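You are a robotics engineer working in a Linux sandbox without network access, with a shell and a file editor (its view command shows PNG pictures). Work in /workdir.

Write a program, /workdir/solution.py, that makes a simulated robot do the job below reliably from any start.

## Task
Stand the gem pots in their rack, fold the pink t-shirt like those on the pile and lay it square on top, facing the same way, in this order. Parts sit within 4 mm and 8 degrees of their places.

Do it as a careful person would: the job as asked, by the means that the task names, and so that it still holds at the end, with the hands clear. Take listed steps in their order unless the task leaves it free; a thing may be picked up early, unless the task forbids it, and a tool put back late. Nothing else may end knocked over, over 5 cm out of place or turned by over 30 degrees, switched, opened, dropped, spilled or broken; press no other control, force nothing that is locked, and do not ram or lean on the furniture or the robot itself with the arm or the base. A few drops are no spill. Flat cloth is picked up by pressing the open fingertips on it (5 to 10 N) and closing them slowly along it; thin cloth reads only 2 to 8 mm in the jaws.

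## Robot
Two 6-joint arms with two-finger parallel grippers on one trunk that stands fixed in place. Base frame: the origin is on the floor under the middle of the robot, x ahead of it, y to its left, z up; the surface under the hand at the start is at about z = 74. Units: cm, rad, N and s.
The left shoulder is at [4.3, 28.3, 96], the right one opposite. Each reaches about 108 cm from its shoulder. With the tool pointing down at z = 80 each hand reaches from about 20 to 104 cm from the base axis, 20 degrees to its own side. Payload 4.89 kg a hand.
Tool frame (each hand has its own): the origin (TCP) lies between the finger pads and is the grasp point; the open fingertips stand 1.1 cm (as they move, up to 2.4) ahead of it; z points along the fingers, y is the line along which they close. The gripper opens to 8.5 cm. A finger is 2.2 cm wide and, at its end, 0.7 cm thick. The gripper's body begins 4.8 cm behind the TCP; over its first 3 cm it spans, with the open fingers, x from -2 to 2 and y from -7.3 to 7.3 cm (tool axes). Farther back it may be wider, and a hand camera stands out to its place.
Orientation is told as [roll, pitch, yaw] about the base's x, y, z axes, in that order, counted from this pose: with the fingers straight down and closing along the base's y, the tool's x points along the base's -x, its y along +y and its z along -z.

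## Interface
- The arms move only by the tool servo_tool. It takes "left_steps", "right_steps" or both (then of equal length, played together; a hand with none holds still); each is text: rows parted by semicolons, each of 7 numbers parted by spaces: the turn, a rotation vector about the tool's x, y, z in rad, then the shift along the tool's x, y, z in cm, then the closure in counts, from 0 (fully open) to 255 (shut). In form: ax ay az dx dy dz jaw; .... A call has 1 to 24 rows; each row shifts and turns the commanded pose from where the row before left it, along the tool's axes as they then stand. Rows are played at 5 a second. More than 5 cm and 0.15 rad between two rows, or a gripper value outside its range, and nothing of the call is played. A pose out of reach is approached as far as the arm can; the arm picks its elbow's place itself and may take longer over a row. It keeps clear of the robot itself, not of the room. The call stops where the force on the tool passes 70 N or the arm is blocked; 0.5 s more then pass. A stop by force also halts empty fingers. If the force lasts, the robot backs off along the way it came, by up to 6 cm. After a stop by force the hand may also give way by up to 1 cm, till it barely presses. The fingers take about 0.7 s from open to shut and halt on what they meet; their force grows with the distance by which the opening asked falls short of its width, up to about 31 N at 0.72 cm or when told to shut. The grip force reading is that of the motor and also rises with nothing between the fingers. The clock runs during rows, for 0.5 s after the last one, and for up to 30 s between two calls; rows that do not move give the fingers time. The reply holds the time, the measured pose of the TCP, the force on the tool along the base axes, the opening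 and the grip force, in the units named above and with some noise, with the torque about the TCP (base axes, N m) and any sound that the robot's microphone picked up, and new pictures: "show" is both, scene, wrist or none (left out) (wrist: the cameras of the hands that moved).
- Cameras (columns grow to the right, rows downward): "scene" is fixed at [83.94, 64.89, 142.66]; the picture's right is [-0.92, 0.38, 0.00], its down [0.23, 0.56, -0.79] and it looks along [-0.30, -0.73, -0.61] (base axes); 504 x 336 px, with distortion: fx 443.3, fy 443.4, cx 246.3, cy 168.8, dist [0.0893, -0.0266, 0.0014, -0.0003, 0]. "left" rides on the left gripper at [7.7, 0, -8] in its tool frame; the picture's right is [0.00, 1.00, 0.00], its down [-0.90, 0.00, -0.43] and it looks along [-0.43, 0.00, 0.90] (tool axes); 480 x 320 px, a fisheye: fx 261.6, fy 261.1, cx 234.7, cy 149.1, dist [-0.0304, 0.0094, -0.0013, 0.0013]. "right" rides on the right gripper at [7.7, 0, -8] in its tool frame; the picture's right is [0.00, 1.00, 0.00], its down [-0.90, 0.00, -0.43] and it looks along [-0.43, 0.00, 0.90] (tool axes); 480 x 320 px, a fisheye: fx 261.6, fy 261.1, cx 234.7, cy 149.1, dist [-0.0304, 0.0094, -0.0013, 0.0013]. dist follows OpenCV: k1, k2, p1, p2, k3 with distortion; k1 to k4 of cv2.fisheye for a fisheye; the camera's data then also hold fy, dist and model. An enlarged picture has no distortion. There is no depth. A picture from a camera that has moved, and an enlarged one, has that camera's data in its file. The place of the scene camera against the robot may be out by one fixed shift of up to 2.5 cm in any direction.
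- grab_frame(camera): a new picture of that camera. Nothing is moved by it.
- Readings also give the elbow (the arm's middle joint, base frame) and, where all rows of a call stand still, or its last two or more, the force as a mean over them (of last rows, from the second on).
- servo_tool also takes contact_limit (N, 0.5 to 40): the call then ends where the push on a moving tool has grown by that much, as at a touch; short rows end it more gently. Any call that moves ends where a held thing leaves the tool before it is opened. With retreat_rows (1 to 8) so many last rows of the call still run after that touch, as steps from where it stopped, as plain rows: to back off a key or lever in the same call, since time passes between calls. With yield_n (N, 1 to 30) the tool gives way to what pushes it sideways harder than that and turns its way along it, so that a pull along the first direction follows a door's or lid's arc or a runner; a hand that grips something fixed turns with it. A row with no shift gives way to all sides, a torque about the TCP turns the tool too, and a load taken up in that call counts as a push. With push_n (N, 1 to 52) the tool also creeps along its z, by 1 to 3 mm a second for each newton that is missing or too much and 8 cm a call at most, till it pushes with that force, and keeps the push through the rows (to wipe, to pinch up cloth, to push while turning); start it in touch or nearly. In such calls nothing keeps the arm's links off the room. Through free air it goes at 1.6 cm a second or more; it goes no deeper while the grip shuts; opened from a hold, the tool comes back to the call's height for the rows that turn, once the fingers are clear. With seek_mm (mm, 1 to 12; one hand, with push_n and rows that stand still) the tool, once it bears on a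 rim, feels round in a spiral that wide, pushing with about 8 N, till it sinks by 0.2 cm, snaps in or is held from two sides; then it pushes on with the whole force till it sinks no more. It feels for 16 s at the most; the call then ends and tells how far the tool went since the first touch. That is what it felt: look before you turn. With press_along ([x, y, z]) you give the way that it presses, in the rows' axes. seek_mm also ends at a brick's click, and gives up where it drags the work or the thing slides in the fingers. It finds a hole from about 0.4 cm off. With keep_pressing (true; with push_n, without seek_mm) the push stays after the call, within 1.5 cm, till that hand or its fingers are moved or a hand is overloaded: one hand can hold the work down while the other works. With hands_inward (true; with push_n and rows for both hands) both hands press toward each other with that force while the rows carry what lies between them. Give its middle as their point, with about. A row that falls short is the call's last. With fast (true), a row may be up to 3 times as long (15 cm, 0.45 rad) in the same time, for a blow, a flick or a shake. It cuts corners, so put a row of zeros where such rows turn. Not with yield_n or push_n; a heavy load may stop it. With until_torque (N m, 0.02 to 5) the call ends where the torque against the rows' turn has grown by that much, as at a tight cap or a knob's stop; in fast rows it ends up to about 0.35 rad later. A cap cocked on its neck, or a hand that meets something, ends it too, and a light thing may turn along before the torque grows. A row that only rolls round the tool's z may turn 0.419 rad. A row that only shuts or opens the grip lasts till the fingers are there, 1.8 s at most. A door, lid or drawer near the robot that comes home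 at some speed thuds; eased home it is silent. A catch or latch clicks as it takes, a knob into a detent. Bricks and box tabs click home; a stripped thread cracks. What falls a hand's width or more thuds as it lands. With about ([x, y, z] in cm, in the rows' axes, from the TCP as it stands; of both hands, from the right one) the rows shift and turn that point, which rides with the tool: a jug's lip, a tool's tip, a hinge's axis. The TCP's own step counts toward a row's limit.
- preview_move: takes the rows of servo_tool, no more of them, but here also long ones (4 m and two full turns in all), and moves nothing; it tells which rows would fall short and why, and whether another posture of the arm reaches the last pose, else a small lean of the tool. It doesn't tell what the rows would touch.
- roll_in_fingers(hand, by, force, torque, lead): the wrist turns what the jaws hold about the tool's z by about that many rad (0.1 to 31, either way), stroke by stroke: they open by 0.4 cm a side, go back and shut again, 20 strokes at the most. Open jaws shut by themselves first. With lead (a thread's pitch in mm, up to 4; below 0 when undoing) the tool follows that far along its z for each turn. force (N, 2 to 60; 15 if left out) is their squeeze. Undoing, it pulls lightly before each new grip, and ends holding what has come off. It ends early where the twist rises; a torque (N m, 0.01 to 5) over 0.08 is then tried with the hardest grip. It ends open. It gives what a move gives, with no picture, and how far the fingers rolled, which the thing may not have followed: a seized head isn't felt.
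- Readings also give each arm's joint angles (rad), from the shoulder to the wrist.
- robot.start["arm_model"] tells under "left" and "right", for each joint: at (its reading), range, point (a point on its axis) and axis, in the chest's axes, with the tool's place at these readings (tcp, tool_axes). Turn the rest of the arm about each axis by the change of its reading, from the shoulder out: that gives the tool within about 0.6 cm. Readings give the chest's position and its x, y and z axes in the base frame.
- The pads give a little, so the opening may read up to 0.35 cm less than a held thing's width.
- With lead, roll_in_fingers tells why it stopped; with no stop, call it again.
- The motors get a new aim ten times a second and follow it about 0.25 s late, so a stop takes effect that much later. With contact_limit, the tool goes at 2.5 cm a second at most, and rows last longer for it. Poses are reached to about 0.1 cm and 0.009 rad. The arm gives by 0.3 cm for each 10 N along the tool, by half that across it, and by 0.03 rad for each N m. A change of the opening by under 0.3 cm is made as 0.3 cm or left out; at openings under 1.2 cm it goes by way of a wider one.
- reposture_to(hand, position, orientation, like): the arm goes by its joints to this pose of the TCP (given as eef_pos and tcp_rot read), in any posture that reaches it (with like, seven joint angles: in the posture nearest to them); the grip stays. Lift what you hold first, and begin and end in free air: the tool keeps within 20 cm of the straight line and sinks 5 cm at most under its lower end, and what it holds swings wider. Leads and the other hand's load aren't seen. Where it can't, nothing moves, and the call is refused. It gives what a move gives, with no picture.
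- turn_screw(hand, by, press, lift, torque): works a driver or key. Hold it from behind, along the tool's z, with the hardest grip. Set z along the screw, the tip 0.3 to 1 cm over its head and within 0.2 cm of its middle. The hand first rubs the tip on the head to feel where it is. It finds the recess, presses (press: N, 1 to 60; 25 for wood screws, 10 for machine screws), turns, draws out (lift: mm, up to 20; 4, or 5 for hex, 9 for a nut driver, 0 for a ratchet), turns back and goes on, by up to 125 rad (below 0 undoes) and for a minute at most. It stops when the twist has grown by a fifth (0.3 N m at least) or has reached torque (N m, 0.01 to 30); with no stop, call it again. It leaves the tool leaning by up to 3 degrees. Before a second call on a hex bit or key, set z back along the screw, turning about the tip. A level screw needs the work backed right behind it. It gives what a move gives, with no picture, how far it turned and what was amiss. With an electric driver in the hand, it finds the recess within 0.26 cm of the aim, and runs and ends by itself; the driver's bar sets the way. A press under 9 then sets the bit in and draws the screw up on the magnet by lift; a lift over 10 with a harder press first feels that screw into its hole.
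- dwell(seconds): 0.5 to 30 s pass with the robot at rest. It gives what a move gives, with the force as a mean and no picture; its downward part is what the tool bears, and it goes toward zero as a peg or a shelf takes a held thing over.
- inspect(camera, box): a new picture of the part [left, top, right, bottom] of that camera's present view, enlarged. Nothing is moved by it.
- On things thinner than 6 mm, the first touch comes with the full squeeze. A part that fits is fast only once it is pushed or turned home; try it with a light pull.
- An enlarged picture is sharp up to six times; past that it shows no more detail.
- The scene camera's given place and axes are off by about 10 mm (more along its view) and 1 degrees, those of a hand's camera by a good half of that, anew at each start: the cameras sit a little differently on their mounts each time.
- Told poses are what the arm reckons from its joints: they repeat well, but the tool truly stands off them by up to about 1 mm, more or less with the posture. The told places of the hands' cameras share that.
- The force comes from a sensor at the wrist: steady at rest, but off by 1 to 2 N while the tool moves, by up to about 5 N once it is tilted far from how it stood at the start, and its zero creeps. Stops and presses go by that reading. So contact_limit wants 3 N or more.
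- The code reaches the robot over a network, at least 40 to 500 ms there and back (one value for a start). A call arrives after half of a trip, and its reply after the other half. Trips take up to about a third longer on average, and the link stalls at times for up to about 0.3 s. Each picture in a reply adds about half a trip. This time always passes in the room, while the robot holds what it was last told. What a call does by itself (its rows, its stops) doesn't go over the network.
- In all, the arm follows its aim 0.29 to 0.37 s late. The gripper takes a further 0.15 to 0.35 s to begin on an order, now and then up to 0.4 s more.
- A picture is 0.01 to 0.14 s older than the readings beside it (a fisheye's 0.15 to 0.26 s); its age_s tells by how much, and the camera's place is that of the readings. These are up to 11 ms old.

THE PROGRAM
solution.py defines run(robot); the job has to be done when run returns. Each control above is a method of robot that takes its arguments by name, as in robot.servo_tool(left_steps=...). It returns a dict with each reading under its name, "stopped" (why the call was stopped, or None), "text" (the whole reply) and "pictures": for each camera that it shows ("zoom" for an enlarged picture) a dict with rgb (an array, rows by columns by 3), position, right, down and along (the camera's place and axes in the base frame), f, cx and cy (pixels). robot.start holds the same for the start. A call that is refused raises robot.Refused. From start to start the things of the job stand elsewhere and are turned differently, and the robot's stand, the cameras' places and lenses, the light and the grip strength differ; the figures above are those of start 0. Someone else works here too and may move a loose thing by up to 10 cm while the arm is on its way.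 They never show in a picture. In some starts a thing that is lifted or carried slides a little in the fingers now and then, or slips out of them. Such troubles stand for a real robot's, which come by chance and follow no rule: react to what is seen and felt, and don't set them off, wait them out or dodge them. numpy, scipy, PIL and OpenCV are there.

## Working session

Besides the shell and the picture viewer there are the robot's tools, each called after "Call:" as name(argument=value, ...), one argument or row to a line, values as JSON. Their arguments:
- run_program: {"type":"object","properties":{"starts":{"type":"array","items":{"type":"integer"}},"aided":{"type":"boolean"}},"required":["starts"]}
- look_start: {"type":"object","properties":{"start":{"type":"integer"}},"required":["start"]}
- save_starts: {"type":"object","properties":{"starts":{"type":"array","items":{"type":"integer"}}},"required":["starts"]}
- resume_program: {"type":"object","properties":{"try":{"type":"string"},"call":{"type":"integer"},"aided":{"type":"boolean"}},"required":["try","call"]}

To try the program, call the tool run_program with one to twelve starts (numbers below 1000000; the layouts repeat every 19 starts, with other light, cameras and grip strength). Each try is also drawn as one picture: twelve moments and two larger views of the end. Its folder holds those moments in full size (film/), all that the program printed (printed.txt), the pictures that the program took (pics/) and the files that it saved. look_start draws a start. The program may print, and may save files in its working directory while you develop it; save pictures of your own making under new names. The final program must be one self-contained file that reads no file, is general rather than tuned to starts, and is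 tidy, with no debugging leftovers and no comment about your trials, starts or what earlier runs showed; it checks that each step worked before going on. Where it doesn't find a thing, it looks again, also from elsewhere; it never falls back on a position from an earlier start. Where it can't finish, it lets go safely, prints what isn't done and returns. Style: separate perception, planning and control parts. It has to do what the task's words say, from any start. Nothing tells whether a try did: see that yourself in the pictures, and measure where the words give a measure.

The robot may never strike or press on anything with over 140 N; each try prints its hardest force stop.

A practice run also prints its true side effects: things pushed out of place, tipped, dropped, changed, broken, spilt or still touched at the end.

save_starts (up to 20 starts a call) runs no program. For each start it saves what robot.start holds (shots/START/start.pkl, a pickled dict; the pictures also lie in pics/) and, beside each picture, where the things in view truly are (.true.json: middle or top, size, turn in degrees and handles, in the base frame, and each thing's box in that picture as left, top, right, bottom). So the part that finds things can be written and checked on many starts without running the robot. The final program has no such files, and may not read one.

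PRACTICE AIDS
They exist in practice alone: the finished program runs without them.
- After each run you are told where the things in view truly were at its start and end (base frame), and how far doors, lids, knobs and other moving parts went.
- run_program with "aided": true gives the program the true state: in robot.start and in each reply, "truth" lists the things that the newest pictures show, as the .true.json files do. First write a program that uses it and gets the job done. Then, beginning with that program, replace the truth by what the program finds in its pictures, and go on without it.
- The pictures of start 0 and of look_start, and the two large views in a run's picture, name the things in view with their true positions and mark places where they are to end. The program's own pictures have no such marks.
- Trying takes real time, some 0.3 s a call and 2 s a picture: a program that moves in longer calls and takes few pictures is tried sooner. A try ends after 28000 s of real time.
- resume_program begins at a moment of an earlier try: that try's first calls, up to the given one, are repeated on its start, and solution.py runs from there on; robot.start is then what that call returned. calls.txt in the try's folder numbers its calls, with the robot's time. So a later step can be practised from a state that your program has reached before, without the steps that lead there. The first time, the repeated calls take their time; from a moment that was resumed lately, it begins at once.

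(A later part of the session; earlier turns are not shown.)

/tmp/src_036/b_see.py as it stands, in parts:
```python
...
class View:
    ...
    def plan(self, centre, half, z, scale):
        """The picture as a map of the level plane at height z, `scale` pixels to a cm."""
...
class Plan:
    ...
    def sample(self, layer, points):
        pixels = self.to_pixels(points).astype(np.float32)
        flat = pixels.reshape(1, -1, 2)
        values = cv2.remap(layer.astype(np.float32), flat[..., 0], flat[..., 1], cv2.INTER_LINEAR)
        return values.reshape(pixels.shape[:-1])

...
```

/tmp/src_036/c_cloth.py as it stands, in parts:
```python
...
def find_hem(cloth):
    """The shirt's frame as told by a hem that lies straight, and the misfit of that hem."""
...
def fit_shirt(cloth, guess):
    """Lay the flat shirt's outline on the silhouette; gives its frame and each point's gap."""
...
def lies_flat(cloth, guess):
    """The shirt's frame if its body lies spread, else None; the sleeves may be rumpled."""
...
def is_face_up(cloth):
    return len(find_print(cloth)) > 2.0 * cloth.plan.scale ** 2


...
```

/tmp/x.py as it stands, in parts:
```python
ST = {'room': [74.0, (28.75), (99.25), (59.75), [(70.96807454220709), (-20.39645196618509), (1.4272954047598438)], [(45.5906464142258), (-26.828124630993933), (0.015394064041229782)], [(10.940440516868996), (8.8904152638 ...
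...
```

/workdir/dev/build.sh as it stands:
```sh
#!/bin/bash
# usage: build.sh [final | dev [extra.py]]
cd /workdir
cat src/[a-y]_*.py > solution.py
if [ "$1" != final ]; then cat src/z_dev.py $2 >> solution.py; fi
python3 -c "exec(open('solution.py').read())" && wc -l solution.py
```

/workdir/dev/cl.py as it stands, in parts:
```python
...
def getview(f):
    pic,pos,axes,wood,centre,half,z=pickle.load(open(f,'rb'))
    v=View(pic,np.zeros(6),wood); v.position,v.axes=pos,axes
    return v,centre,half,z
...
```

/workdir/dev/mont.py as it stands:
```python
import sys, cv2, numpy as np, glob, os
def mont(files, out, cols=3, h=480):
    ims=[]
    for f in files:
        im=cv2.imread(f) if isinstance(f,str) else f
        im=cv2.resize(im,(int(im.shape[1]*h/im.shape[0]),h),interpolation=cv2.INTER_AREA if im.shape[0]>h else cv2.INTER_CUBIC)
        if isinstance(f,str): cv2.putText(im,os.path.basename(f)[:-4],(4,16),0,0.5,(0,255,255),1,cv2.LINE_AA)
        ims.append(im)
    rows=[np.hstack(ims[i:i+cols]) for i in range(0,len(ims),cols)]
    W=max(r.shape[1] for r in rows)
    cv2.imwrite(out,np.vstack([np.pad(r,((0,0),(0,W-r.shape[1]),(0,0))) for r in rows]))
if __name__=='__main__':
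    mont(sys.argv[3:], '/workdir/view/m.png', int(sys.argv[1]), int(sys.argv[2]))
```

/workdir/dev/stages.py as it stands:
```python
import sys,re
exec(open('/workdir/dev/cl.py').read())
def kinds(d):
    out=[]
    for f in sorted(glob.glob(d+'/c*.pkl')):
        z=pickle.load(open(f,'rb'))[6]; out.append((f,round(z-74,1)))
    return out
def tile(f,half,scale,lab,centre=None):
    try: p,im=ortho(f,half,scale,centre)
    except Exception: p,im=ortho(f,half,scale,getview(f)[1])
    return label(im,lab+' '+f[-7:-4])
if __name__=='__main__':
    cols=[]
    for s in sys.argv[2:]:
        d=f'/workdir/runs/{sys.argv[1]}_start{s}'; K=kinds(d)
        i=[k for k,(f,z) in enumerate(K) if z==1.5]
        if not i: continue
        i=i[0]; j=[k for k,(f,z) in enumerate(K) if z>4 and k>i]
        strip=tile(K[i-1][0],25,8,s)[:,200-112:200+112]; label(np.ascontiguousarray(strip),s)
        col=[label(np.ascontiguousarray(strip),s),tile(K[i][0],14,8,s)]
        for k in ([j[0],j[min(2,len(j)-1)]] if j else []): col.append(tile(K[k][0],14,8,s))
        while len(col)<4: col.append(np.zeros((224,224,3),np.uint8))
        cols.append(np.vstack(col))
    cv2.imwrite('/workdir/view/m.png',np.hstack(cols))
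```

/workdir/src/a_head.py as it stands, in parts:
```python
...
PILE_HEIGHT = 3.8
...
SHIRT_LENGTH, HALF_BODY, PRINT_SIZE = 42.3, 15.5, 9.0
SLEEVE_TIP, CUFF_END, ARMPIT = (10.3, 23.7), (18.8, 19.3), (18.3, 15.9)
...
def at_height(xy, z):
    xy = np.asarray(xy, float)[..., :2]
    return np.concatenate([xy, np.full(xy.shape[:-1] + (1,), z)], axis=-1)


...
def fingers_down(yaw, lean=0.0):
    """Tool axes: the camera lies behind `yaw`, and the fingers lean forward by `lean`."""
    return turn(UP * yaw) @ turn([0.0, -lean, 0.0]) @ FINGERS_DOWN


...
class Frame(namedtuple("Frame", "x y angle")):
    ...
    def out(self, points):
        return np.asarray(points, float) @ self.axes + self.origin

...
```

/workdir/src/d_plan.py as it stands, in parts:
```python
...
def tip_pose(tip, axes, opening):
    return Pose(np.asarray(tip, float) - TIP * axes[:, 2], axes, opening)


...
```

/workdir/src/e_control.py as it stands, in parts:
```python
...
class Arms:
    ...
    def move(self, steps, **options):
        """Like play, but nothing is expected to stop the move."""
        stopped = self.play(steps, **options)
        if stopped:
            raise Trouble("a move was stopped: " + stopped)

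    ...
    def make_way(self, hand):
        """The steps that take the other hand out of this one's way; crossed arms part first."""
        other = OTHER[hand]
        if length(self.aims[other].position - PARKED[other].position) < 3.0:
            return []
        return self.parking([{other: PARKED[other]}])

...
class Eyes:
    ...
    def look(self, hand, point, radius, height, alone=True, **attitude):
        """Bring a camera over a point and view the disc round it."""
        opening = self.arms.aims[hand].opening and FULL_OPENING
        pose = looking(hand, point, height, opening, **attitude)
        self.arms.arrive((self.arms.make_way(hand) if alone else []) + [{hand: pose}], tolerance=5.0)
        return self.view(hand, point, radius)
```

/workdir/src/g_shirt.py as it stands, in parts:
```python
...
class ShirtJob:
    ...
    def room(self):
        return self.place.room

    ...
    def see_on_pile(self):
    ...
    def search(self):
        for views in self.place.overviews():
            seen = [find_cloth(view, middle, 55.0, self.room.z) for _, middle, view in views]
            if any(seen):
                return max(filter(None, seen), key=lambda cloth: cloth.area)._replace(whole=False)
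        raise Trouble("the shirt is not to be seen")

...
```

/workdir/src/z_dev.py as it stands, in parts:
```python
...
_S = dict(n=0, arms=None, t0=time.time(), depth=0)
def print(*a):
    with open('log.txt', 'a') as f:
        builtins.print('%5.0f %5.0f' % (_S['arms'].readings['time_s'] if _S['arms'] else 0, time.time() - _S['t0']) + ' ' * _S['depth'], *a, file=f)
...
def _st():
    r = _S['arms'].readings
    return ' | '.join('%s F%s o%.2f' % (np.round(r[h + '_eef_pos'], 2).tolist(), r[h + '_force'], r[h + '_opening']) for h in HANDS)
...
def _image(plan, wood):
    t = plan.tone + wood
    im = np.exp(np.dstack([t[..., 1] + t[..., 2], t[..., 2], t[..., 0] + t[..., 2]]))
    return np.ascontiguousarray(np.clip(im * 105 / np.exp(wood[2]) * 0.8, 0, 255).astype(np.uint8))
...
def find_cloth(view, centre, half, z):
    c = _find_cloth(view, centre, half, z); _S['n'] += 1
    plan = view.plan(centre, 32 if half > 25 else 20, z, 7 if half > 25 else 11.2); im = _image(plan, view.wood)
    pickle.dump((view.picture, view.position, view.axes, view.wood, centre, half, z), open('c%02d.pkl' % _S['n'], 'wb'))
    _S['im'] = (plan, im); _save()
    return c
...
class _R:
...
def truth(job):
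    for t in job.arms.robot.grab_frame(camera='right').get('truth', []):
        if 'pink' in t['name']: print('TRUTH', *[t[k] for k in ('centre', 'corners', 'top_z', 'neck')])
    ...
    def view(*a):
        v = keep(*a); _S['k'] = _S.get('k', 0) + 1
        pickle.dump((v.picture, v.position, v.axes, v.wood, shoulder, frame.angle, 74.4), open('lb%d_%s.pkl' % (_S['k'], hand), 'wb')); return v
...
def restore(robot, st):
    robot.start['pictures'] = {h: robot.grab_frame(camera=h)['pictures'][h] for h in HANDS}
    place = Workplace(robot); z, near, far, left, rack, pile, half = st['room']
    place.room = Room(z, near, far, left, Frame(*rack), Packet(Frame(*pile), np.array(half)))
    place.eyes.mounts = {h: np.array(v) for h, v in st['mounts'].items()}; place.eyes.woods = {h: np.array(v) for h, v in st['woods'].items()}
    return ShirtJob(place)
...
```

View /workdir/view/m1.png

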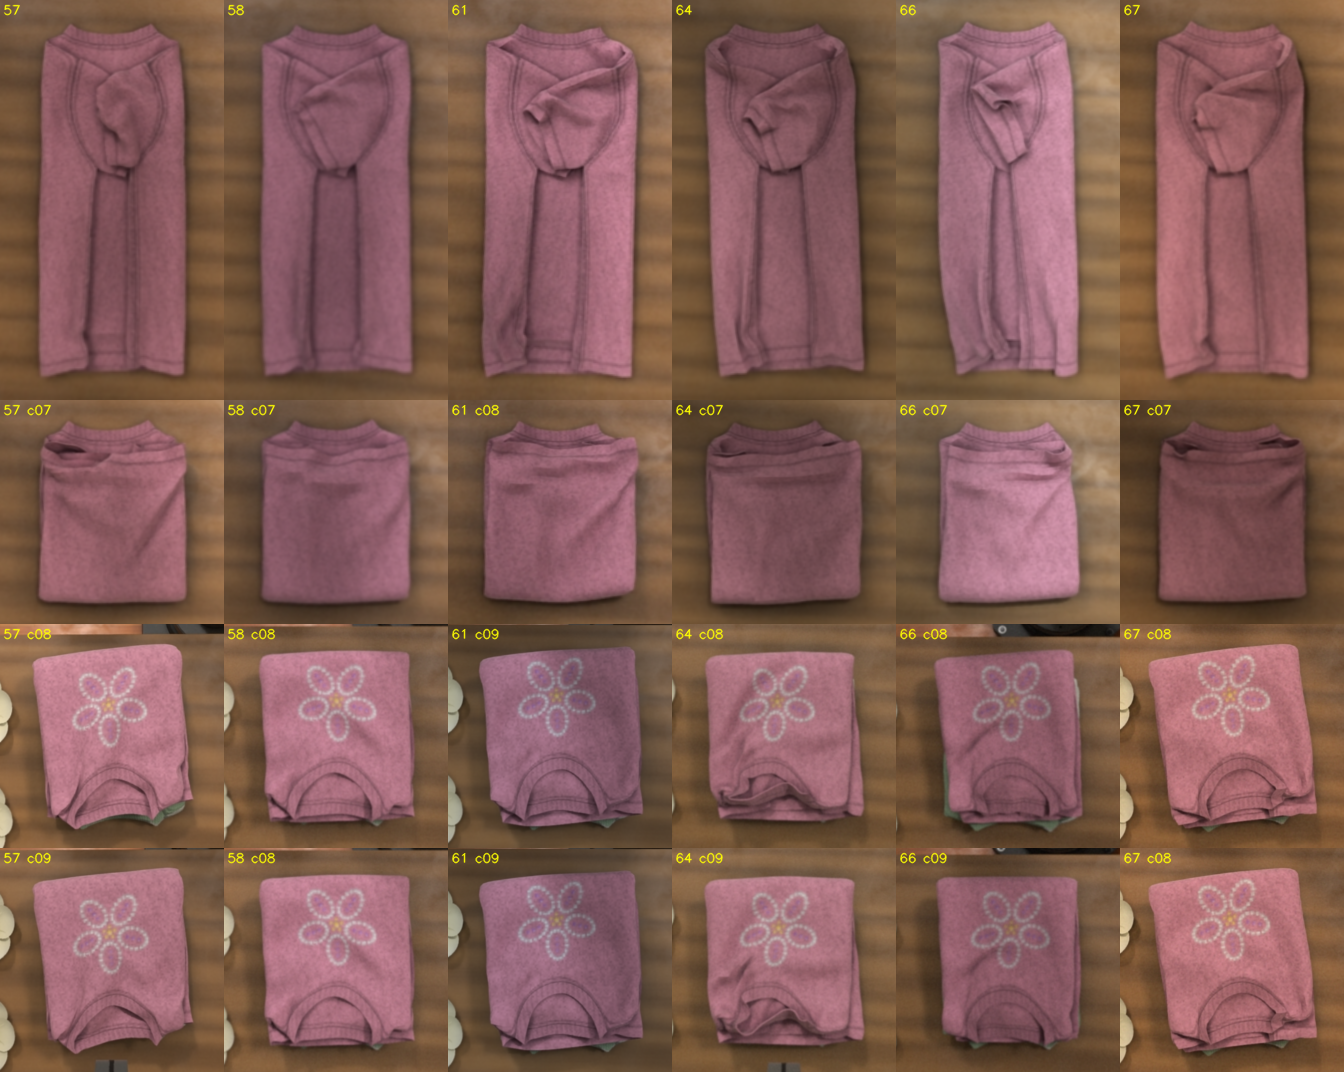

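View /workdir/view/m2.png

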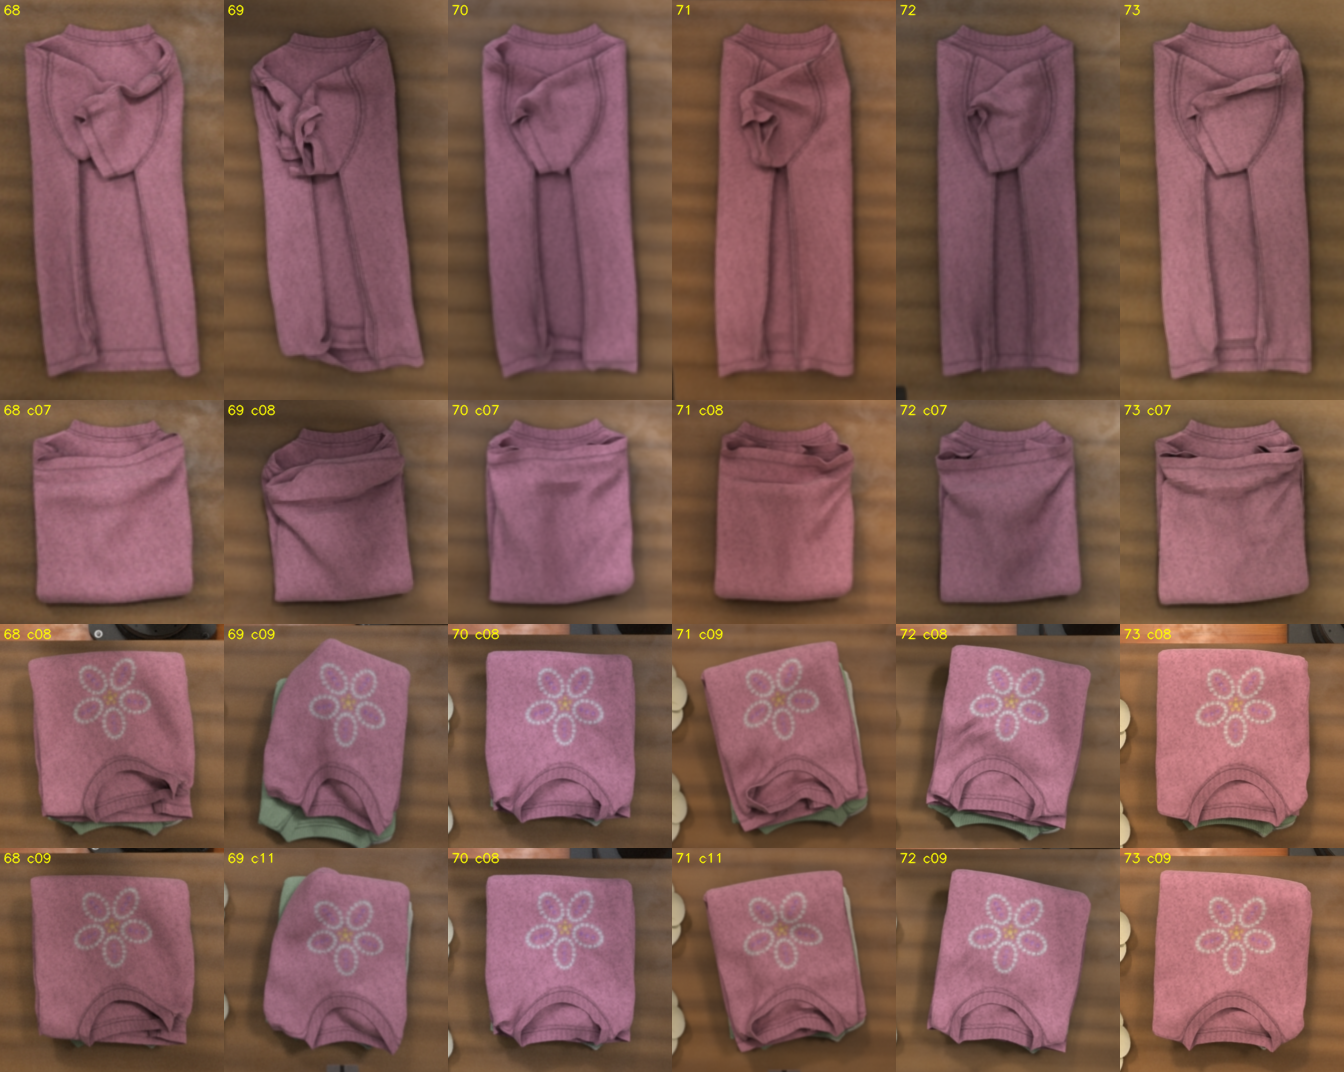

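```bash
cd /workdir; cat > dev/ends.py <<'EOF'
import sys,cv2,numpy as np
T=[]
for s in sys.argv[2:]:
    im=cv2.imread(f'/workdir/runs/{sys.argv[1]}_start{s}/end.png')
    im=np.zeros((280,420,3),np.uint8) if im is None else cv2.resize(im,(420,280),interpolation=cv2.INTER_AREA)
    cv2.putText(im,s,(3,16),0,0.6,(0,255,255),1,cv2.LINE_AA); T.append(im)
while len(T)%3: T.append(np.zeros_like(T[0]))
cv2.imwrite('/workdir/view/e.png',np.vstack([np.hstack(T[i:i+3]) for i in range(0,len(T),3)]))
EOF
python3 dev/ends.py 040 57 58 61 64 66 67 68 69 70 71 72 73; for s in 57 58 61 64 66 67 68 69 70 71 72 73; do echo -n "$s "; grep -h "PACKET\|scooped" runs/040_start$s/log.txt | sed 's/F\[[^]]*\]//g' | cut -c14- | tr '\n' ' '; grep TRUTH runs/040_start$s/log.txt | head -1 | sed 's/.*\]\] //'; done; grep -A14 "FLAT\|lies_flat.*= (" runs/040_start69/log.txt | tail -16 | cut -c1-200
```

```text
57 PACKET [22.71 18.63] station -8.55 scooped [42.4, 20.92, 76.93]  o0.76 | [42.41, 7.16, 76.97]  o0.80 81.5 [55.7, -32.6, 79.0]
58 PACKET [22.89 18.83] station -8.74 scooped [40.26, 21.0, 76.81]  o0.71 | [40.25, 7.11, 76.93]  o0.68 81.5 [55.3, -27.4, 79.2]
61 PACKET [22.44 19.37] station -7.72 scooped [37.47, 22.12, 76.81]  o0.84 | [37.48, 7.6, 76.85]  o0.84 82.3 [50.2, -22.7, 78.8]
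64 PACKET [22.71 19.54] station -7.94 scooped [48.38, 23.25, 76.74]  o0.84 | [48.64, 8.58, 76.94]  o0.97 83.2 [58.5, -37.5, 81.3]
66 PACKET [22.59 17.85] station -9.22 scooped [42.61, 30.49, 76.8]  o0.76 | [42.97, 17.5, 76.71]  o0.76 81.6 [59.6, -15.6, 78.8]
67 PACKET [22.23 18.46] station -8.51 scooped [42.33, 12.28, 76.91]  o0.80 | [42.38, -1.32, 76.78]  o0.76 81.6 [55.5, -31.3, 78.8]
68 PACKET [23.07 19.94] station -8.43 scooped [42.24, 44.01, 76.93]  o0.64 | [43.13, 28.17, 76.76]  o0.80 82.2 [59.2, -11.4, 78.9]
69 PACKET [21.78 18.02] station -7.61 scooped [51.82, 18.31, 77.05]  o0.78 | [52.98, 5.16, 76.76]  o0.31 84.2 [69.9, -29.5, 78.4]
70 PACKET [23.16 18.35] station -9.21 scooped [37.51, 20.94, 76.88]  o0.69 | [38.15, 7.51, 76.7]  o0.71 82.5 [49.5, -26.5, 79.2]
71 PACKET [22.35 17.54] station -9.37 scooped [45.78, 29.58, 76.85]  o0.59 | [45.69, 16.82, 76.9]  o0.79 82.1 [65.6, -30.7, 80.6]
72 PACKET [22.65 17.81] station -9.13 scooped [37.87, 16.42, 76.88]  o0.73 | [38.48, 3.6, 77.03]  o0.67 81.9 [50.7, -27.5, 78.9]
73 PACKET [22.99 19.01] station -8.46 scooped [41.69, 18.98, 77.0]  o0.68 | [42.1, 4.91, 76.86]  o0.68 82.4 [55.1, -42.7, 78.4]
  332  1457 < lies_flat (Cloth(a=1284 whole=True) (46.49 14.77 0.00)) = (47.80 13.17 0.05) 
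  332  1457 < is_face_up (Cloth(a=1284 whole=True)) = False 
  332  1457 > fold_over ( (48.27 3.04 1.64) ([64.   -3.26] [87.19  0.44]) 3.00 3.60)
  332  1458  < choose  = {l:([87.19  0.44] 0.07 0.05) r:([64.   -3.26] 0.07 0.00)} 
  345  1525  < press  = None [87.09, 0.43, 76.72] F[-0.2, -0.9, 6.3] o3.01 | [64.0, -3.14, 76.96] F[-1.2, 0.3, 7.7] o3.01
  353  1607  < shut  = None [87.12, 0.46, 76.8] F[-1.2, 0.3, 6.6] o0.65 | [63.99, -3.19, 77.04] F[-0.2, 0.4, 6.8] o0.28
  367  1676 > fold_over ( (47.38 22.50 -1.55) ([58.29 35.63] [87.89 28.82]) 3.00 3.60)
  367  1678   cannot {l:P[87.89 28.82 76.4 ] r:P[57.81 35.61 76.35]}
  367  1678   cannot {l:P[87.89 28.82 76.4 ] r:P[57.47 35.61 76.25]}
  367  1680   cannot {l:P[87.07 28.8  76.25] r:P[57.81 35.61 76.35]}
  367  1680   cannot {l:P[87.07 28.8  76.25] r:P[57.47 35.61 76.25]}
  367  1681   cannot {l:P[87.89 28.82 76.4 ] r:P[57.81 35.61 76.35]}
  367  1682   cannot {l:P[87.89 28.82 76.4 ] r:P[57.47 35.61 76.25]}
  367  1683   cannot {l:P[88.48 29.39 76.25] r:P[57.81 35.61 76.35]}
  367  1683   cannot {l:P[88.48 29.39 76.25] r:P[57.47 35.61 76.25]}
```

View /workdir/view/e.png

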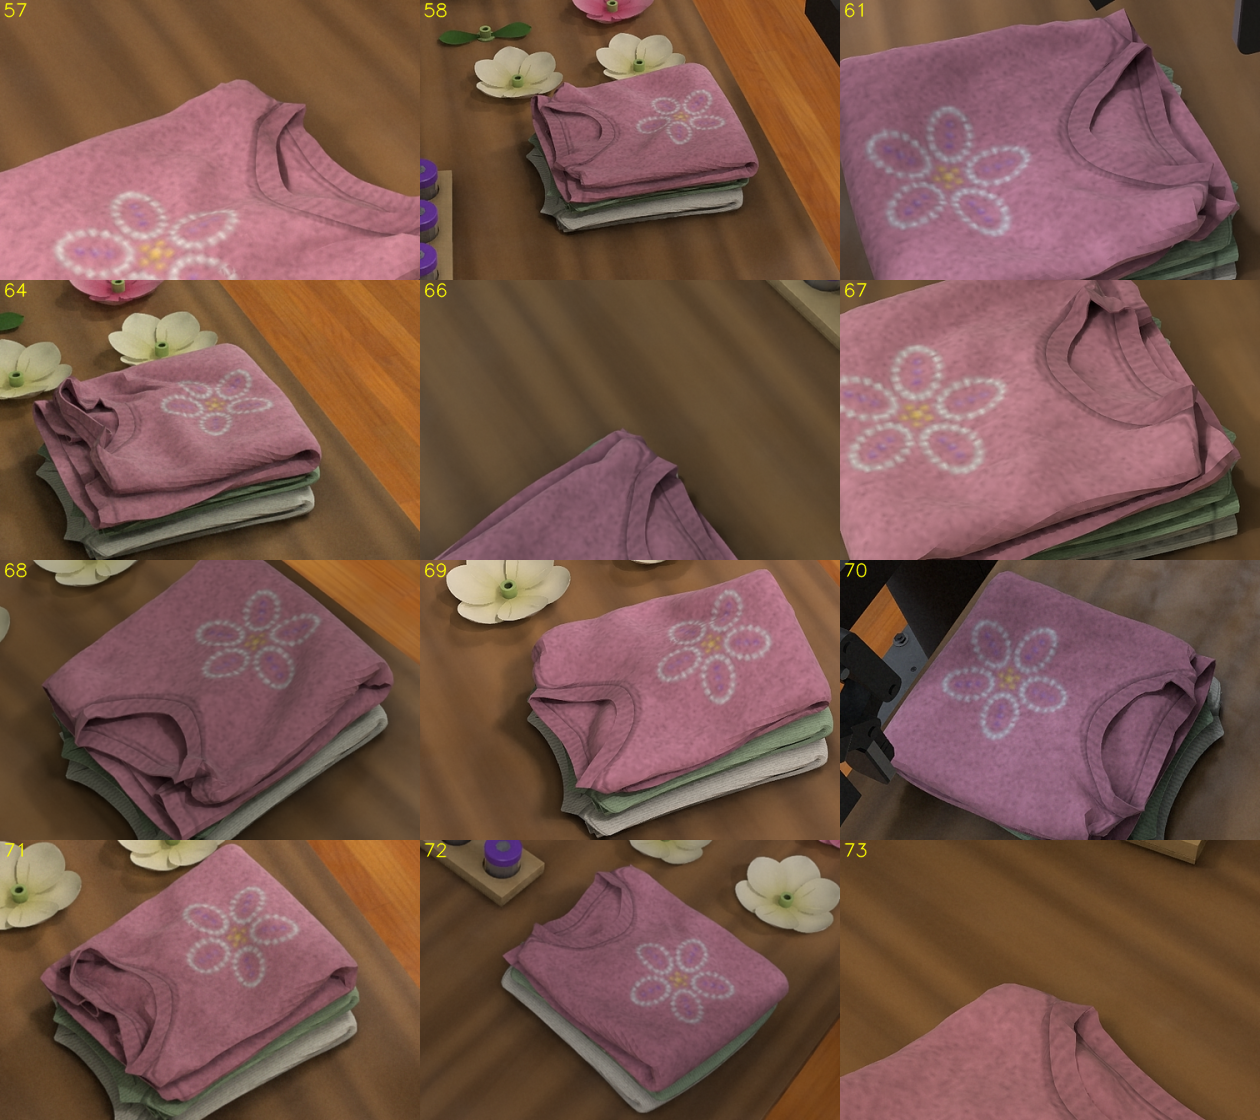

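```bash
cd /workdir; cat > dev/flats.py <<'EOF'
import sys,re
exec(open('/workdir/dev/stages.py').read().split("if __name__")[0])
T=[]
for d in sys.argv[1:]:
    d='/workdir/runs/'+d
    for f,z in kinds(d):
        if z!=0.6: continue
        v=getview(f); view,centre=v[0],v[1]
        c=find_cloth(view,centre,45.0,74.6)
        if c is None or not c.whole or c.area<1100 or is_face_up(c): continue
        g,m=find_hem(c); fr=lies_flat(c,g) if m<1.3 else None
        if fr is None: continue
        fr,pat,gaps=fit_shirt(c,g)
        sl=(np.abs(pat[:,1])>HALF_BODY-4.5)&(pat[:,0]<ARMPIT[0]+6); hem=pat[:,0]>SHIRT_LENGTH-3
        print(d[-11:],'area %.0f misfit %.2f hem %.1f body %.1f sleeve %.1f'%(c.area,m,gaps[hem].max(),gaps[~hem&~sl].max(),gaps[sl].max()))
        T.append(tile(f,28,3.9,d[-2:],fr.out((21,0)))); break
while len(T)%6: T.append(np.zeros_like(T[0]))
cv2.imwrite('/workdir/view/m.png',np.vstack([np.hstack(T[i:i+6]) for i in range(0,len(T),6)]))
EOF
cat dev/cl.py | head -30; python3 dev/flats.py $(cd runs; ls -d 036_* 040_*); grep -n "ONPILE" runs/040_start64/log.txt runs/040_start71/log.txt | head; awk '$2>383 && $2<406' runs/040_start64/calls.txt | tr '\n' ';'
```

```text
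import pickle, glob, sys, numpy as np, cv2
sys.path.insert(0,'/workdir/dev')
from mont import mont
exec(''.join(open(f).read() for f in sorted(glob.glob('/workdir/src/[a-y]_*.py'))))
np.set_printoptions(precision=2,suppress=True,linewidth=200)
def getview(f):
    pic,pos,axes,wood,centre,half,z=pickle.load(open(f,'rb'))
    v=View(pic,np.zeros(6),wood); v.position,v.axes=pos,axes
    return v,centre,half,z
def getcloth(f):
    v,centre,half,z=getview(f); return find_cloth(v,centre,half,z)
def image(plan,wood,gain=1.0):
    t=plan.tone+wood
    im=np.exp(np.dstack([t[...,1]+t[...,2],t[...,2],t[...,0]+t[...,2]]))
    return np.ascontiguousarray(np.clip(im*105/np.exp(wood[2])*0.8*gain,0,255).astype(np.uint8))
def ortho(f,half=30,scale=8,centre=None,z=None):
    v,c,h,z0=getview(f)
    if centre is None:
        cl=find_cloth(v,c,h,z0); centre=(cl.outline.min(0)+cl.outline.max(0))/2
    p=v.plan(centre,half,z or z0,scale); return p,image(p,v.wood)
def draw(p,im,pts,col=(0,255,255),closed=True):
    cv2.polylines(im,[np.round(p.to_pixels(pts)*8).astype(np.int32)],closed,col,1,cv2.LINE_AA,3)
def label(im,t): cv2.putText(im,t,(3,14),0,0.42,(0,255,255),1,cv2.LINE_AA); return im
036_start40 area 1456 misfit 0.27 hem 1.8 body 0.5 sleeve 1.0
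036_start41 area 1400 misfit 0.30 hem 1.5 body 0.6 sleeve 4.7
036_start43 area 1423 misfit 0.37 hem 1.4 body 1.3 sleeve 1.6
036_start44 area 1444 misfit 0.28 hem 1.8 body 0.4 sleeve 0.9
036_start46 area 1437 misfit 0.28 hem 1.6 body 0.6 sleeve 1.2
036_start48 area 1449 misfit 0.20 hem 1.7 body 0.4 sleeve 1.0
036_start49 area 1440 misfit 0.19 hem 1.6 body 0.5 sleeve 1.2
036_start52 area 1431 misfit 0.16 hem 1.5 body 0.5 sleeve 0.7
036_start53 area 1454 misfit 0.32 hem 1.7 body 0.5 sleeve 1.0
036_start54 area 1441 misfit 0.30 hem 1.3 body 0.5 sleeve 0.7
036_start55 area 1400 misfit 0.29 hem 1.6 body 0.6 sleeve 3.2
036_start56 area 1465 misfit 0.38 hem 1.6 body 0.7 sleeve 1.1
040_start57 area 1403 misfit 0.29 hem 1.1 body 0.6 sleeve 3.8
040_start58 area 1448 misfit 0.38 hem 1.6 body 0.6 sleeve 0.8
040_start61 area 1448 misfit 0.19 hem 1.7 body 0.8 sleeve 1.1
040_start64 area 1415 misfit 0.22 hem 1.3 body 0.5 sleeve 0.7
040_start66 area 1463 misfit 0.36 hem 1.6 body 0.6 sleeve 1.2
040_start67 area 1435 misfit 0.26 hem 1.9 body 0.5 sleeve 1.3
040_start68 area 1401 misfit 0.24 hem 1.4 body 0.5 sleeve 3.3
040_start69 area 1284 misfit 0.47 hem 1.9 body 0.7 sleeve 5.3
040_start70 area 1453 misfit 0.30 hem 1.8 body 0.6 sleeve 1.0
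040_start71 area 1452 misfit 0.28 hem 1.5 body 0.6 sleeve 1.1
040_start72 area 1441 misfit 0.28 hem 1.4 body 0.7 sleeve 1.1
040_start73 area 1459 misfit 0.32 hem 1.7 body 0.7 sleeve 1.2
runs/040_start64/log.txt:86:  394  1889 ONPILE off [ 0.08 -0.34] ang 3.0 size [21.47 19.14] fill 0.94
runs/040_start64/log.txt:90:  417  1970 ONPILE off [ 0.11 -0.21] ang 3.1 size [21.46 19.25] fill 0.93
runs/040_start71/log.txt:86:  430  1998 ONPILE off [-1.5  -0.45] ang 5.1 size [21.15 17.49] fill 0.95
runs/040_start71/log.txt:90:  452  2066 ONPILE off [-0.47 -0.25] ang 3.8 size [21.03 17.57] fill 0.94
runs/040_start71/log.txt:94:  490  2209 ONPILE off [-0.38 -0.16] ang 3.4 size [20.82 17.58] fill 0.94
199 383.2 s servo_tool;200 384.9 s servo_tool;201 386.5 s servo_tool;202 386.6 s preview_move;203 392.1 s servo_tool;204 394.4 s servo_tool;205 394.8 s inspect;206 399.2 s servo_tool;207 400.8 s servo_tool;208 402.1 s servo_tool;209 403.5 s servo_tool;210 404.8 s servo_tool;
```

View /workdir/view/m.png

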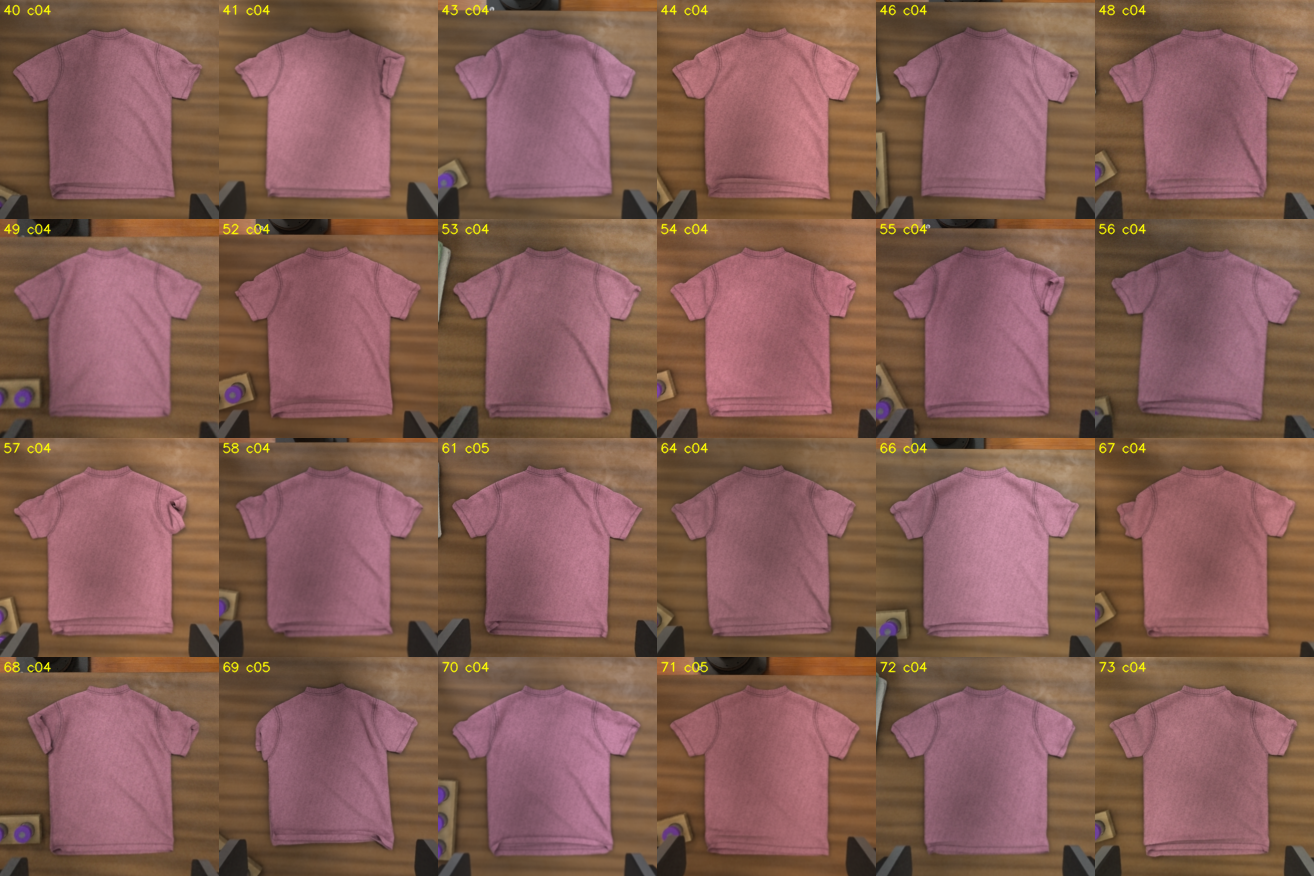

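```bash
cd /workdir; cat > dev/state.py <<'EOF'
import sys,re
t=open('/workdir/runs/%s/log.txt'%sys.argv[1]).read()
l=[l for l in t.split('\n') if 'STATE' in l][0]; st=eval(l[l.index('STATE')+6:])
m=re.search(r'misplacement .*\]\) \(\((.*?)\) \[(.*?)\]\)\) =',t)
if m: st['room'][5]=[float(v) for v in m.group(1).split()]; st['room'][6]=[float(v) for v in m.group(2).split()]
print('ST =',st)
EOF
cat >> src/z_dev.py <<'EOF'
def relief(job, name):
    pile = job.room.pile; z = job.room.z; centre = pile.frame.origin
    views = [job.eyes.look('right', at_height(pile.frame.out((2.0, v)), z + 5), 19.0, 36.0, lean=-0.25) for v in (-5.0, 5.0)]
    levels = np.arange(z + 2.0, z + 11.0, 0.2)
    def texture(view, z):
        light = view.plan(centre, 14.0, z, 10).light
        light = light - cv2.GaussianBlur(light, (0, 0), 3)
        return light / np.sqrt(cv2.GaussianBlur(light ** 2, (0, 0), 4) + 1e-5)
    scores = np.array([cv2.GaussianBlur(texture(views[0], z) * texture(views[1], z), (0, 0), 5) for z in levels])
    h = levels[scores.argmax(axis=0)]; plan = views[0].plan(centre, 14.0, z + 5.5, 10)
    col = cv2.applyColorMap(np.clip((h - z - 3) / 7 * 255, 0, 255).astype(np.uint8), cv2.COLORMAP_TURBO); col[scores.max(axis=0) < 0.25] = 0
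    im = np.vstack([_image(plan, views[0].wood), col]); cv2.putText(im, os.path.basename(os.getcwd())[-2:] + ' ' + name, (3, 14), 0, 0.5, (0, 255, 255), 1, cv2.LINE_AA)
    cv2.imwrite('r_%s.png' % name, im)
    us = np.arange(-10, 11, 2.0)
    for v in (-6.0, 0.0, 6.0): print('relief', name, v, np.round(plan.sample(h, pile.frame.out([(u, v) for u in us])) - z, 1).tolist())
EOF
cat > /tmp/brush.py <<'EOF'
def DEV(robot):
    job = restore(robot, ST); arms = job.arms; pile = job.room.pile; z = job.room.z; _S['pile'] = pile
    relief(job, '0'); job.see_on_pile(); truth(job)
    for n, (opening, low) in enumerate(((5.0, 2.0), (5.0, 1.4))):
        top = z + PILE_HEIGHT; axes = fingers_down(pile.frame.angle, -0.3)
        path = [(2.0, 12.0), (2.0, 4.5), (5.0, low + 0.5), (9.0, low), (14.0, low - 0.3), (14.0, 12.0)]
        steps = [{'right': tip_pose(at_height(pile.frame.out((u, 0.0)), top + h), axes, opening)} for u, h in path]
        arms.move(steps[:2])
        for s in steps[2:]:
            arms.move([s], pace=1.5); print(_st())
        relief(job, str(n + 1)); job.see_on_pile(); truth(job)
EOF
python3 dev/state.py 040_start64 > /tmp/st.py; cat /tmp/st.py /tmp/brush.py > /tmp/x.py; dev/build.sh dev /tmp/x.py
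```

```text
1965 solution.py
```

Call:
resume_program(
  try="runs/040_start64",
  call=201,
  aided=true,
)

```text
start 64: the program ran to its end; ended at 433 s after 38 calls; force stops 0; side effects: none; picture: runs/041_start64/film.png
truly, at the start (base frame, cm): pot rack middle [88.4, -16.6, 74.8], turned -37.0 degrees; gem pot middle [41.2, -12.2, 75.9], turned -154.0 degrees; gem pot middle [46.7, -4.7, 75.9], turned 108.0 degrees; gem pot middle [65.3, -20.2, 75.9], turned 58.0 degrees; pink t-shirt middle [65.8, 11.0, 76.6], its own corners (two of the hem, then the upper outer ends) [[67.7, 11.1, 74.1], [62.2, 14.9, 74.1], [58.7, 17.3, 74.5], [74.9, 7.0, 74.1]], the middle of its top edge [61.0, 21.4, 74.1], 24% lying open; folded green t-shirt middle [51.8, -36.1, 77.1], turned -90.0 degrees; folded white t-shirt middle [52.8, -35.9, 75.0], turned -92.0 degrees; wide petal ring middle [60.8, -56.6, 75.1], turned -90.0 degrees; wide petal ring middle [45.9, -56.6, 75.1], turned -80.0 degrees; leaf pair middle [62.8, -68.0, 74.6], turned 0.0 degrees
truly, at the end (base frame, cm): pot rack middle [88.4, -16.6, 74.8], turned -37.0 degrees; gem pot middle [82.8, -12.6, 76.5], turned -102.0 degrees; gem pot middle [88.4, -16.8, 76.5], turned 170.0 degrees; gem pot middle [93.9, -20.7, 76.5], turned 104.0 degrees; pink t-shirt middle [57.4, -36.5, 79.2], its own corners (two of the hem, then the upper outer ends) [[62.1, -30.8, 78.6], [61.5, -38.9, 79.0], [61.3, -32.0, 79.7], [57.4, -39.9, 79.7]], the middle of its top edge [66.4, -36.3, 74.2], 27% lying open; folded green t-shirt middle [51.8, -36.1, 77.1], turned -90.0 degrees; folded white t-shirt middle [52.8, -35.9, 75.0], turned -92.0 degrees; wide petal ring middle [60.8, -56.6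, 75.1], turned -90.0 degrees; wide petal ring middle [45.9, -56.6, 75.1], turned -80.0 degrees
truly, parts that move: light switch rocker turns from -7 (shut) to 7 (open) degrees: 7 at the start, 7 to 7 on the way, 7 at the end
```

```bash
cd /workdir; cut -c1-210 runs/041_start64/log.txt; python3 -c "
import cv2,glob,numpy as np
cv2.imwrite('view/m.png',np.hstack([cv2.imread(f) for f in sorted(glob.glob('runs/041_start64/r_*.png'))]))"
```

```text
  397  1140 relief 0 -6.0 [6.400000095367432, 10.800000190734863, 7.0, 6.800000190734863, 5.800000190734863, 6.199999809265137, 6.0, 6.0, 6.400000095367432, 7.5, 4.800000190734863]
  397  1140 relief 0 0.0 [6.599999904632568, 6.599999904632568, 6.599999904632568, 6.099999904632568, 6.0, 6.199999809265137, 5.800000190734863, 5.599999904632568, 6.199999809265137, 4.599999904632568, 7.599999
  397  1140 relief 0 6.0 [6.699999809265137, 7.0, 7.0, 6.599999904632568, 6.599999904632568, 6.800000190734863, 6.199999809265137, 6.400000095367432, 6.599999904632568, 7.199999809265137, 5.199999809265137]
  400  1143 ONPILE off [ 0.1  -0.36] ang 3.1 size [21.45 19.1 ] fill 0.94
  400  1144 TRUTH [51.0, -36.7, 79.5] [[41.6, -27.7, 79.5], [42.4, -46.0, 79.9], [62.2, -43.9, 78.9], [61.8, -26.7, 78.4]] 83.4 [57.9, -37.7, 81.1]
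  404  1151 [44.96, 47.04, 107.66] F[-0.2, 0.6, -1.1] o8.32 | [57.32, -36.03, 82.53] F[1.2, -0.4, 0.3] o4.99
  406  1158 [44.97, 47.04, 107.65] F[0.0, 0.6, -1.0] o8.32 | [61.32, -36.01, 82.12] F[1.5, -0.2, -1.1] o4.99
  407  1167 [44.96, 47.03, 107.66] F[0.0, 0.8, -0.6] o8.32 | [66.34, -35.98, 81.8] F[1.1, 0.1, -0.6] o4.99
  409  1180 [44.96, 47.03, 107.66] F[-0.2, 0.8, -0.4] o8.32 | [66.41, -36.02, 92.11] F[0.4, 0.1, -0.8] o4.99
  413  1187 relief 1 -6.0 [4.699999809265137, 5.800000190734863, 6.599999904632568, 7.0, 7.0, 6.599999904632568, 6.0, 5.800000190734863, 5.800000190734863, 6.199999809265137, 6.0]
  413  1187 relief 1 0.0 [5.400000095367432, 10.800000190734863, 6.0, 6.0, 6.0, 6.199999809265137, 6.0, 6.0, 5.800000190734863, 5.800000190734863, 5.400000095367432]
  413  1187 relief 1 6.0 [4.0, 6.400000095367432, 7.300000190734863, 7.5, 7.199999809265137, 7.400000095367432, 7.400000095367432, 6.900000095367432, 6.599999904632568, 6.400000095367432, 5.800000190734863]
  416  1190 ONPILE off [ 2.48 -0.21] ang 3.9 size [22.17 19.15] fill 0.90
  416  1191 TRUTH [53.0, -36.6, 79.5] [[43.5, -27.6, 79.3], [44.1, -45.8, 79.2], [63.7, -44.6, 79.4], [61.5, -26.4, 79.3]] 82.1 [65.5, -36.9, 76.1]
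  420  1199 [44.96, 47.04, 107.65] F[0.0, 0.4, -0.5] o8.32 | [57.38, -36.08, 82.0] F[0.2, 0.8, 0.6] o5.04
  422  1209 [44.96, 47.03, 107.66] F[-0.1, 0.4, -0.7] o8.32 | [61.42, -36.07, 81.5] F[0.0, -0.2, 1.1] o5.04
  423  1219 [44.96, 47.03, 107.66] F[-0.1, 0.4, -0.7] o8.32 | [66.42, -36.01, 81.17] F[0.3, 0.2, -0.9] o5.04
  425  1230 [44.96, 47.03, 107.66] F[0.0, 0.3, -0.6] o8.32 | [66.45, -36.09, 92.09] F[1.3, 0.6, -0.6] o5.04
  429  1236 relief 2 -6.0 [4.800000190734863, 3.4000000953674316, 3.200000047683716, 6.599999904632568, 7.199999809265137, 7.599999904632568, 7.800000190734863, 7.400000095367432, 6.599999904632568, 5.800000190
  429  1236 relief 2 0.0 [5.599999904632568, 10.800000190734863, 2.5999999046325684, 5.400000095367432, 5.400000095367432, 5.400000095367432, 5.599999904632568, 5.800000190734863, 5.800000190734863, 5.599999904
  429  1236 relief 2 6.0 [3.9000000953674316, 3.4000000953674316, 3.4000000953674316, 3.700000047683716, 7.199999809265137, 7.400000095367432, 8.0, 8.300000190734863, 8.0, 7.5, 6.800000190734863]
  432  1240 ONPILE off [5.93 0.01] ang -2.4 size [20.63 20.03] fill 0.85
  432  1241 TRUTH [57.4, -36.5, 79.2] [[48.4, -27.3, 79.2], [48.1, -45.3, 81.4], [66.3, -45.2, 76.3], [69.4, -31.9, 74.2]] 83.0 [66.4, -36.3, 74.2]
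  432  1243 TRUTH [57.4, -36.5, 79.2]  [[48.4, -27.3, 79.2], [48.1, -45.3, 81.4], [66.3, -45.2, 76.3], [69.4, -31.9, 74.2]] 83.0 [66.4, -36.3, 74.2]
  432  1243 TRUTH [51.8, -36.1, 77.1] -90.0   
  432  1243 END
```

View /workdir/view/m.png

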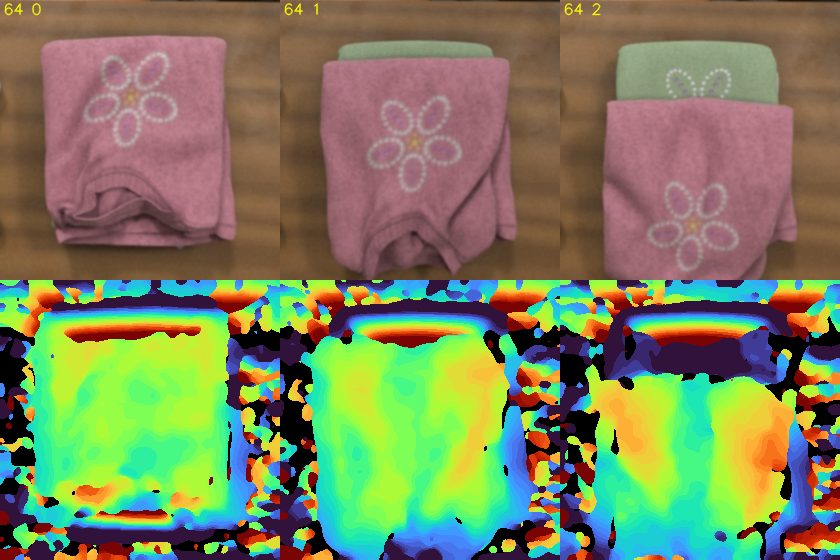

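```bash
cd /workdir; sed -i 's/np.round(plan.sample(h, pile.frame.out(\[(u, v) for u in us\])) - z, 1).tolist())/plan.sample(h, pile.frame.out([(u, v) for u in us])).astype(float).round(1) - z)/' src/z_dev.py; cat > /tmp/brush.py <<'EOF'
def DEV(robot):
    job = restore(robot, ST); arms = job.arms; pile = job.room.pile; z = job.room.z; _S['pile'] = pile
    arms.move(arms.make_way('right'))
    for n in range(2):
        top = z + PILE_HEIGHT; axes = fingers_down(pile.frame.angle, -0.3)
        path = [(3.0, 12.0), (3.0, 4.5), (5.5, 2.8), (9.0, 1.8), (10.0, 5.0), (10.0, 12.0)]
        steps = [{'right': tip_pose(at_height(pile.frame.out((u, 0.0)), top + h), axes, 5.0)} for u, h in path]
        arms.move(steps[:2]); arms.move(steps[2:], pace=1.5)
        relief(job, str(n + 1)); job.see_on_pile(); truth(job)
EOF
cat /tmp/st.py /tmp/brush.py > /tmp/x.py; dev/build.sh dev /tmp/x.py; cat > dev/rel.sh <<'EOF'
cd /workdir; d=$(ls -d runs/* | tail -1); grep -v relief $d/log.txt | cut -c1-200; python3 -c "
import cv2,glob,numpy as np
cv2.imwrite('view/m.png',np.hstack([cv2.imread(f) for f in sorted(glob.glob('$d/r_*.png'))]))"
EOF
chmod +x dev/rel.sh
```

```text
1963 solution.py
```

Call:
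resume_program(
  try="runs/040_start64",
  call=201,
  aided=true,
)

```text
start 64: the program ran to its end; ended at 420 s after 25 calls; force stops 0; side effects: none; picture: runs/042_start64/film.png
truly, at the start (base frame, cm): pot rack middle [88.4, -16.6, 74.8], turned -37.0 degrees; gem pot middle [41.2, -12.2, 75.9], turned -154.0 degrees; gem pot middle [46.7, -4.7, 75.9], turned 108.0 degrees; gem pot middle [65.3, -20.2, 75.9], turned 58.0 degrees; pink t-shirt middle [65.8, 11.0, 76.6], its own corners (two of the hem, then the upper outer ends) [[67.7, 11.1, 74.1], [62.2, 14.9, 74.1], [58.7, 17.3, 74.5], [74.9, 7.0, 74.1]], the middle of its top edge [61.0, 21.4, 74.1], 24% lying open; folded green t-shirt middle [51.8, -36.1, 77.1], turned -90.0 degrees; folded white t-shirt middle [52.8, -35.9, 75.0], turned -92.0 degrees; wide petal ring middle [60.8, -56.6, 75.1], turned -90.0 degrees; wide petal ring middle [45.9, -56.6, 75.1], turned -80.0 degrees; leaf pair middle [62.8, -68.0, 74.6], turned 0.0 degrees
truly, at the end (base frame, cm): pot rack middle [88.4, -16.6, 74.8], turned -37.0 degrees; gem pot middle [82.8, -12.6, 76.5], turned -102.0 degrees; gem pot middle [88.4, -16.8, 76.5], turned 170.0 degrees; gem pot middle [93.9, -20.7, 76.5], turned 104.0 degrees; pink t-shirt middle [51.2, -36.6, 79.4], its own corners (two of the hem, then the upper outer ends) [[61.1, -31.5, 79.3], [60.5, -38.0, 79.8], [52.9, -31.7, 79.6], [52.6, -40.0, 79.6]], the middle of its top edge [62.6, -37.2, 78.7], 27% lying open; folded green t-shirt middle [51.8, -36.1, 77.1], turned -90.0 degrees; folded white t-shirt middle [52.8, -35.9, 75.0], turned -92.0 degrees; wide petal ring middle [60.8, -56.6, 75.1], turned -90.0 degrees; wide petal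 ring middle [45.9, -56.6, 75.1], turned -80.0 degrees
```

```bash
/workdir/dev/rel.sh
```

```text
  406    35 ONPILE off [ 0.44 -0.35] ang 2.7 size [21.84 19.24] fill 0.93
  406    36 TRUTH [51.2, -36.6, 79.4] [[41.8, -27.7, 79.7], [42.6, -46.0, 79.9], [62.3, -44.0, 78.7], [61.8, -26.7, 78.4]] 81.6 [62.6, -37.2, 78.7]
  419    52 ONPILE off [ 0.45 -0.35] ang 3.0 size [21.92 19.25] fill 0.92
  419    53 TRUTH [51.2, -36.6, 79.4] [[41.8, -27.7, 79.7], [42.6, -46.0, 79.9], [62.3, -44.0, 78.7], [61.8, -26.7, 78.4]] 81.6 [62.6, -37.2, 78.7]
  419    54 TRUTH [51.2, -36.6, 79.4]  [[41.8, -27.7, 79.7], [42.6, -46.0, 79.9], [62.3, -44.0, 78.7], [61.8, -26.7, 78.4]] 81.6 [62.6, -37.2, 78.7]
  419    54 TRUTH [51.8, -36.1, 77.1] -90.0   
  419    54 END
```

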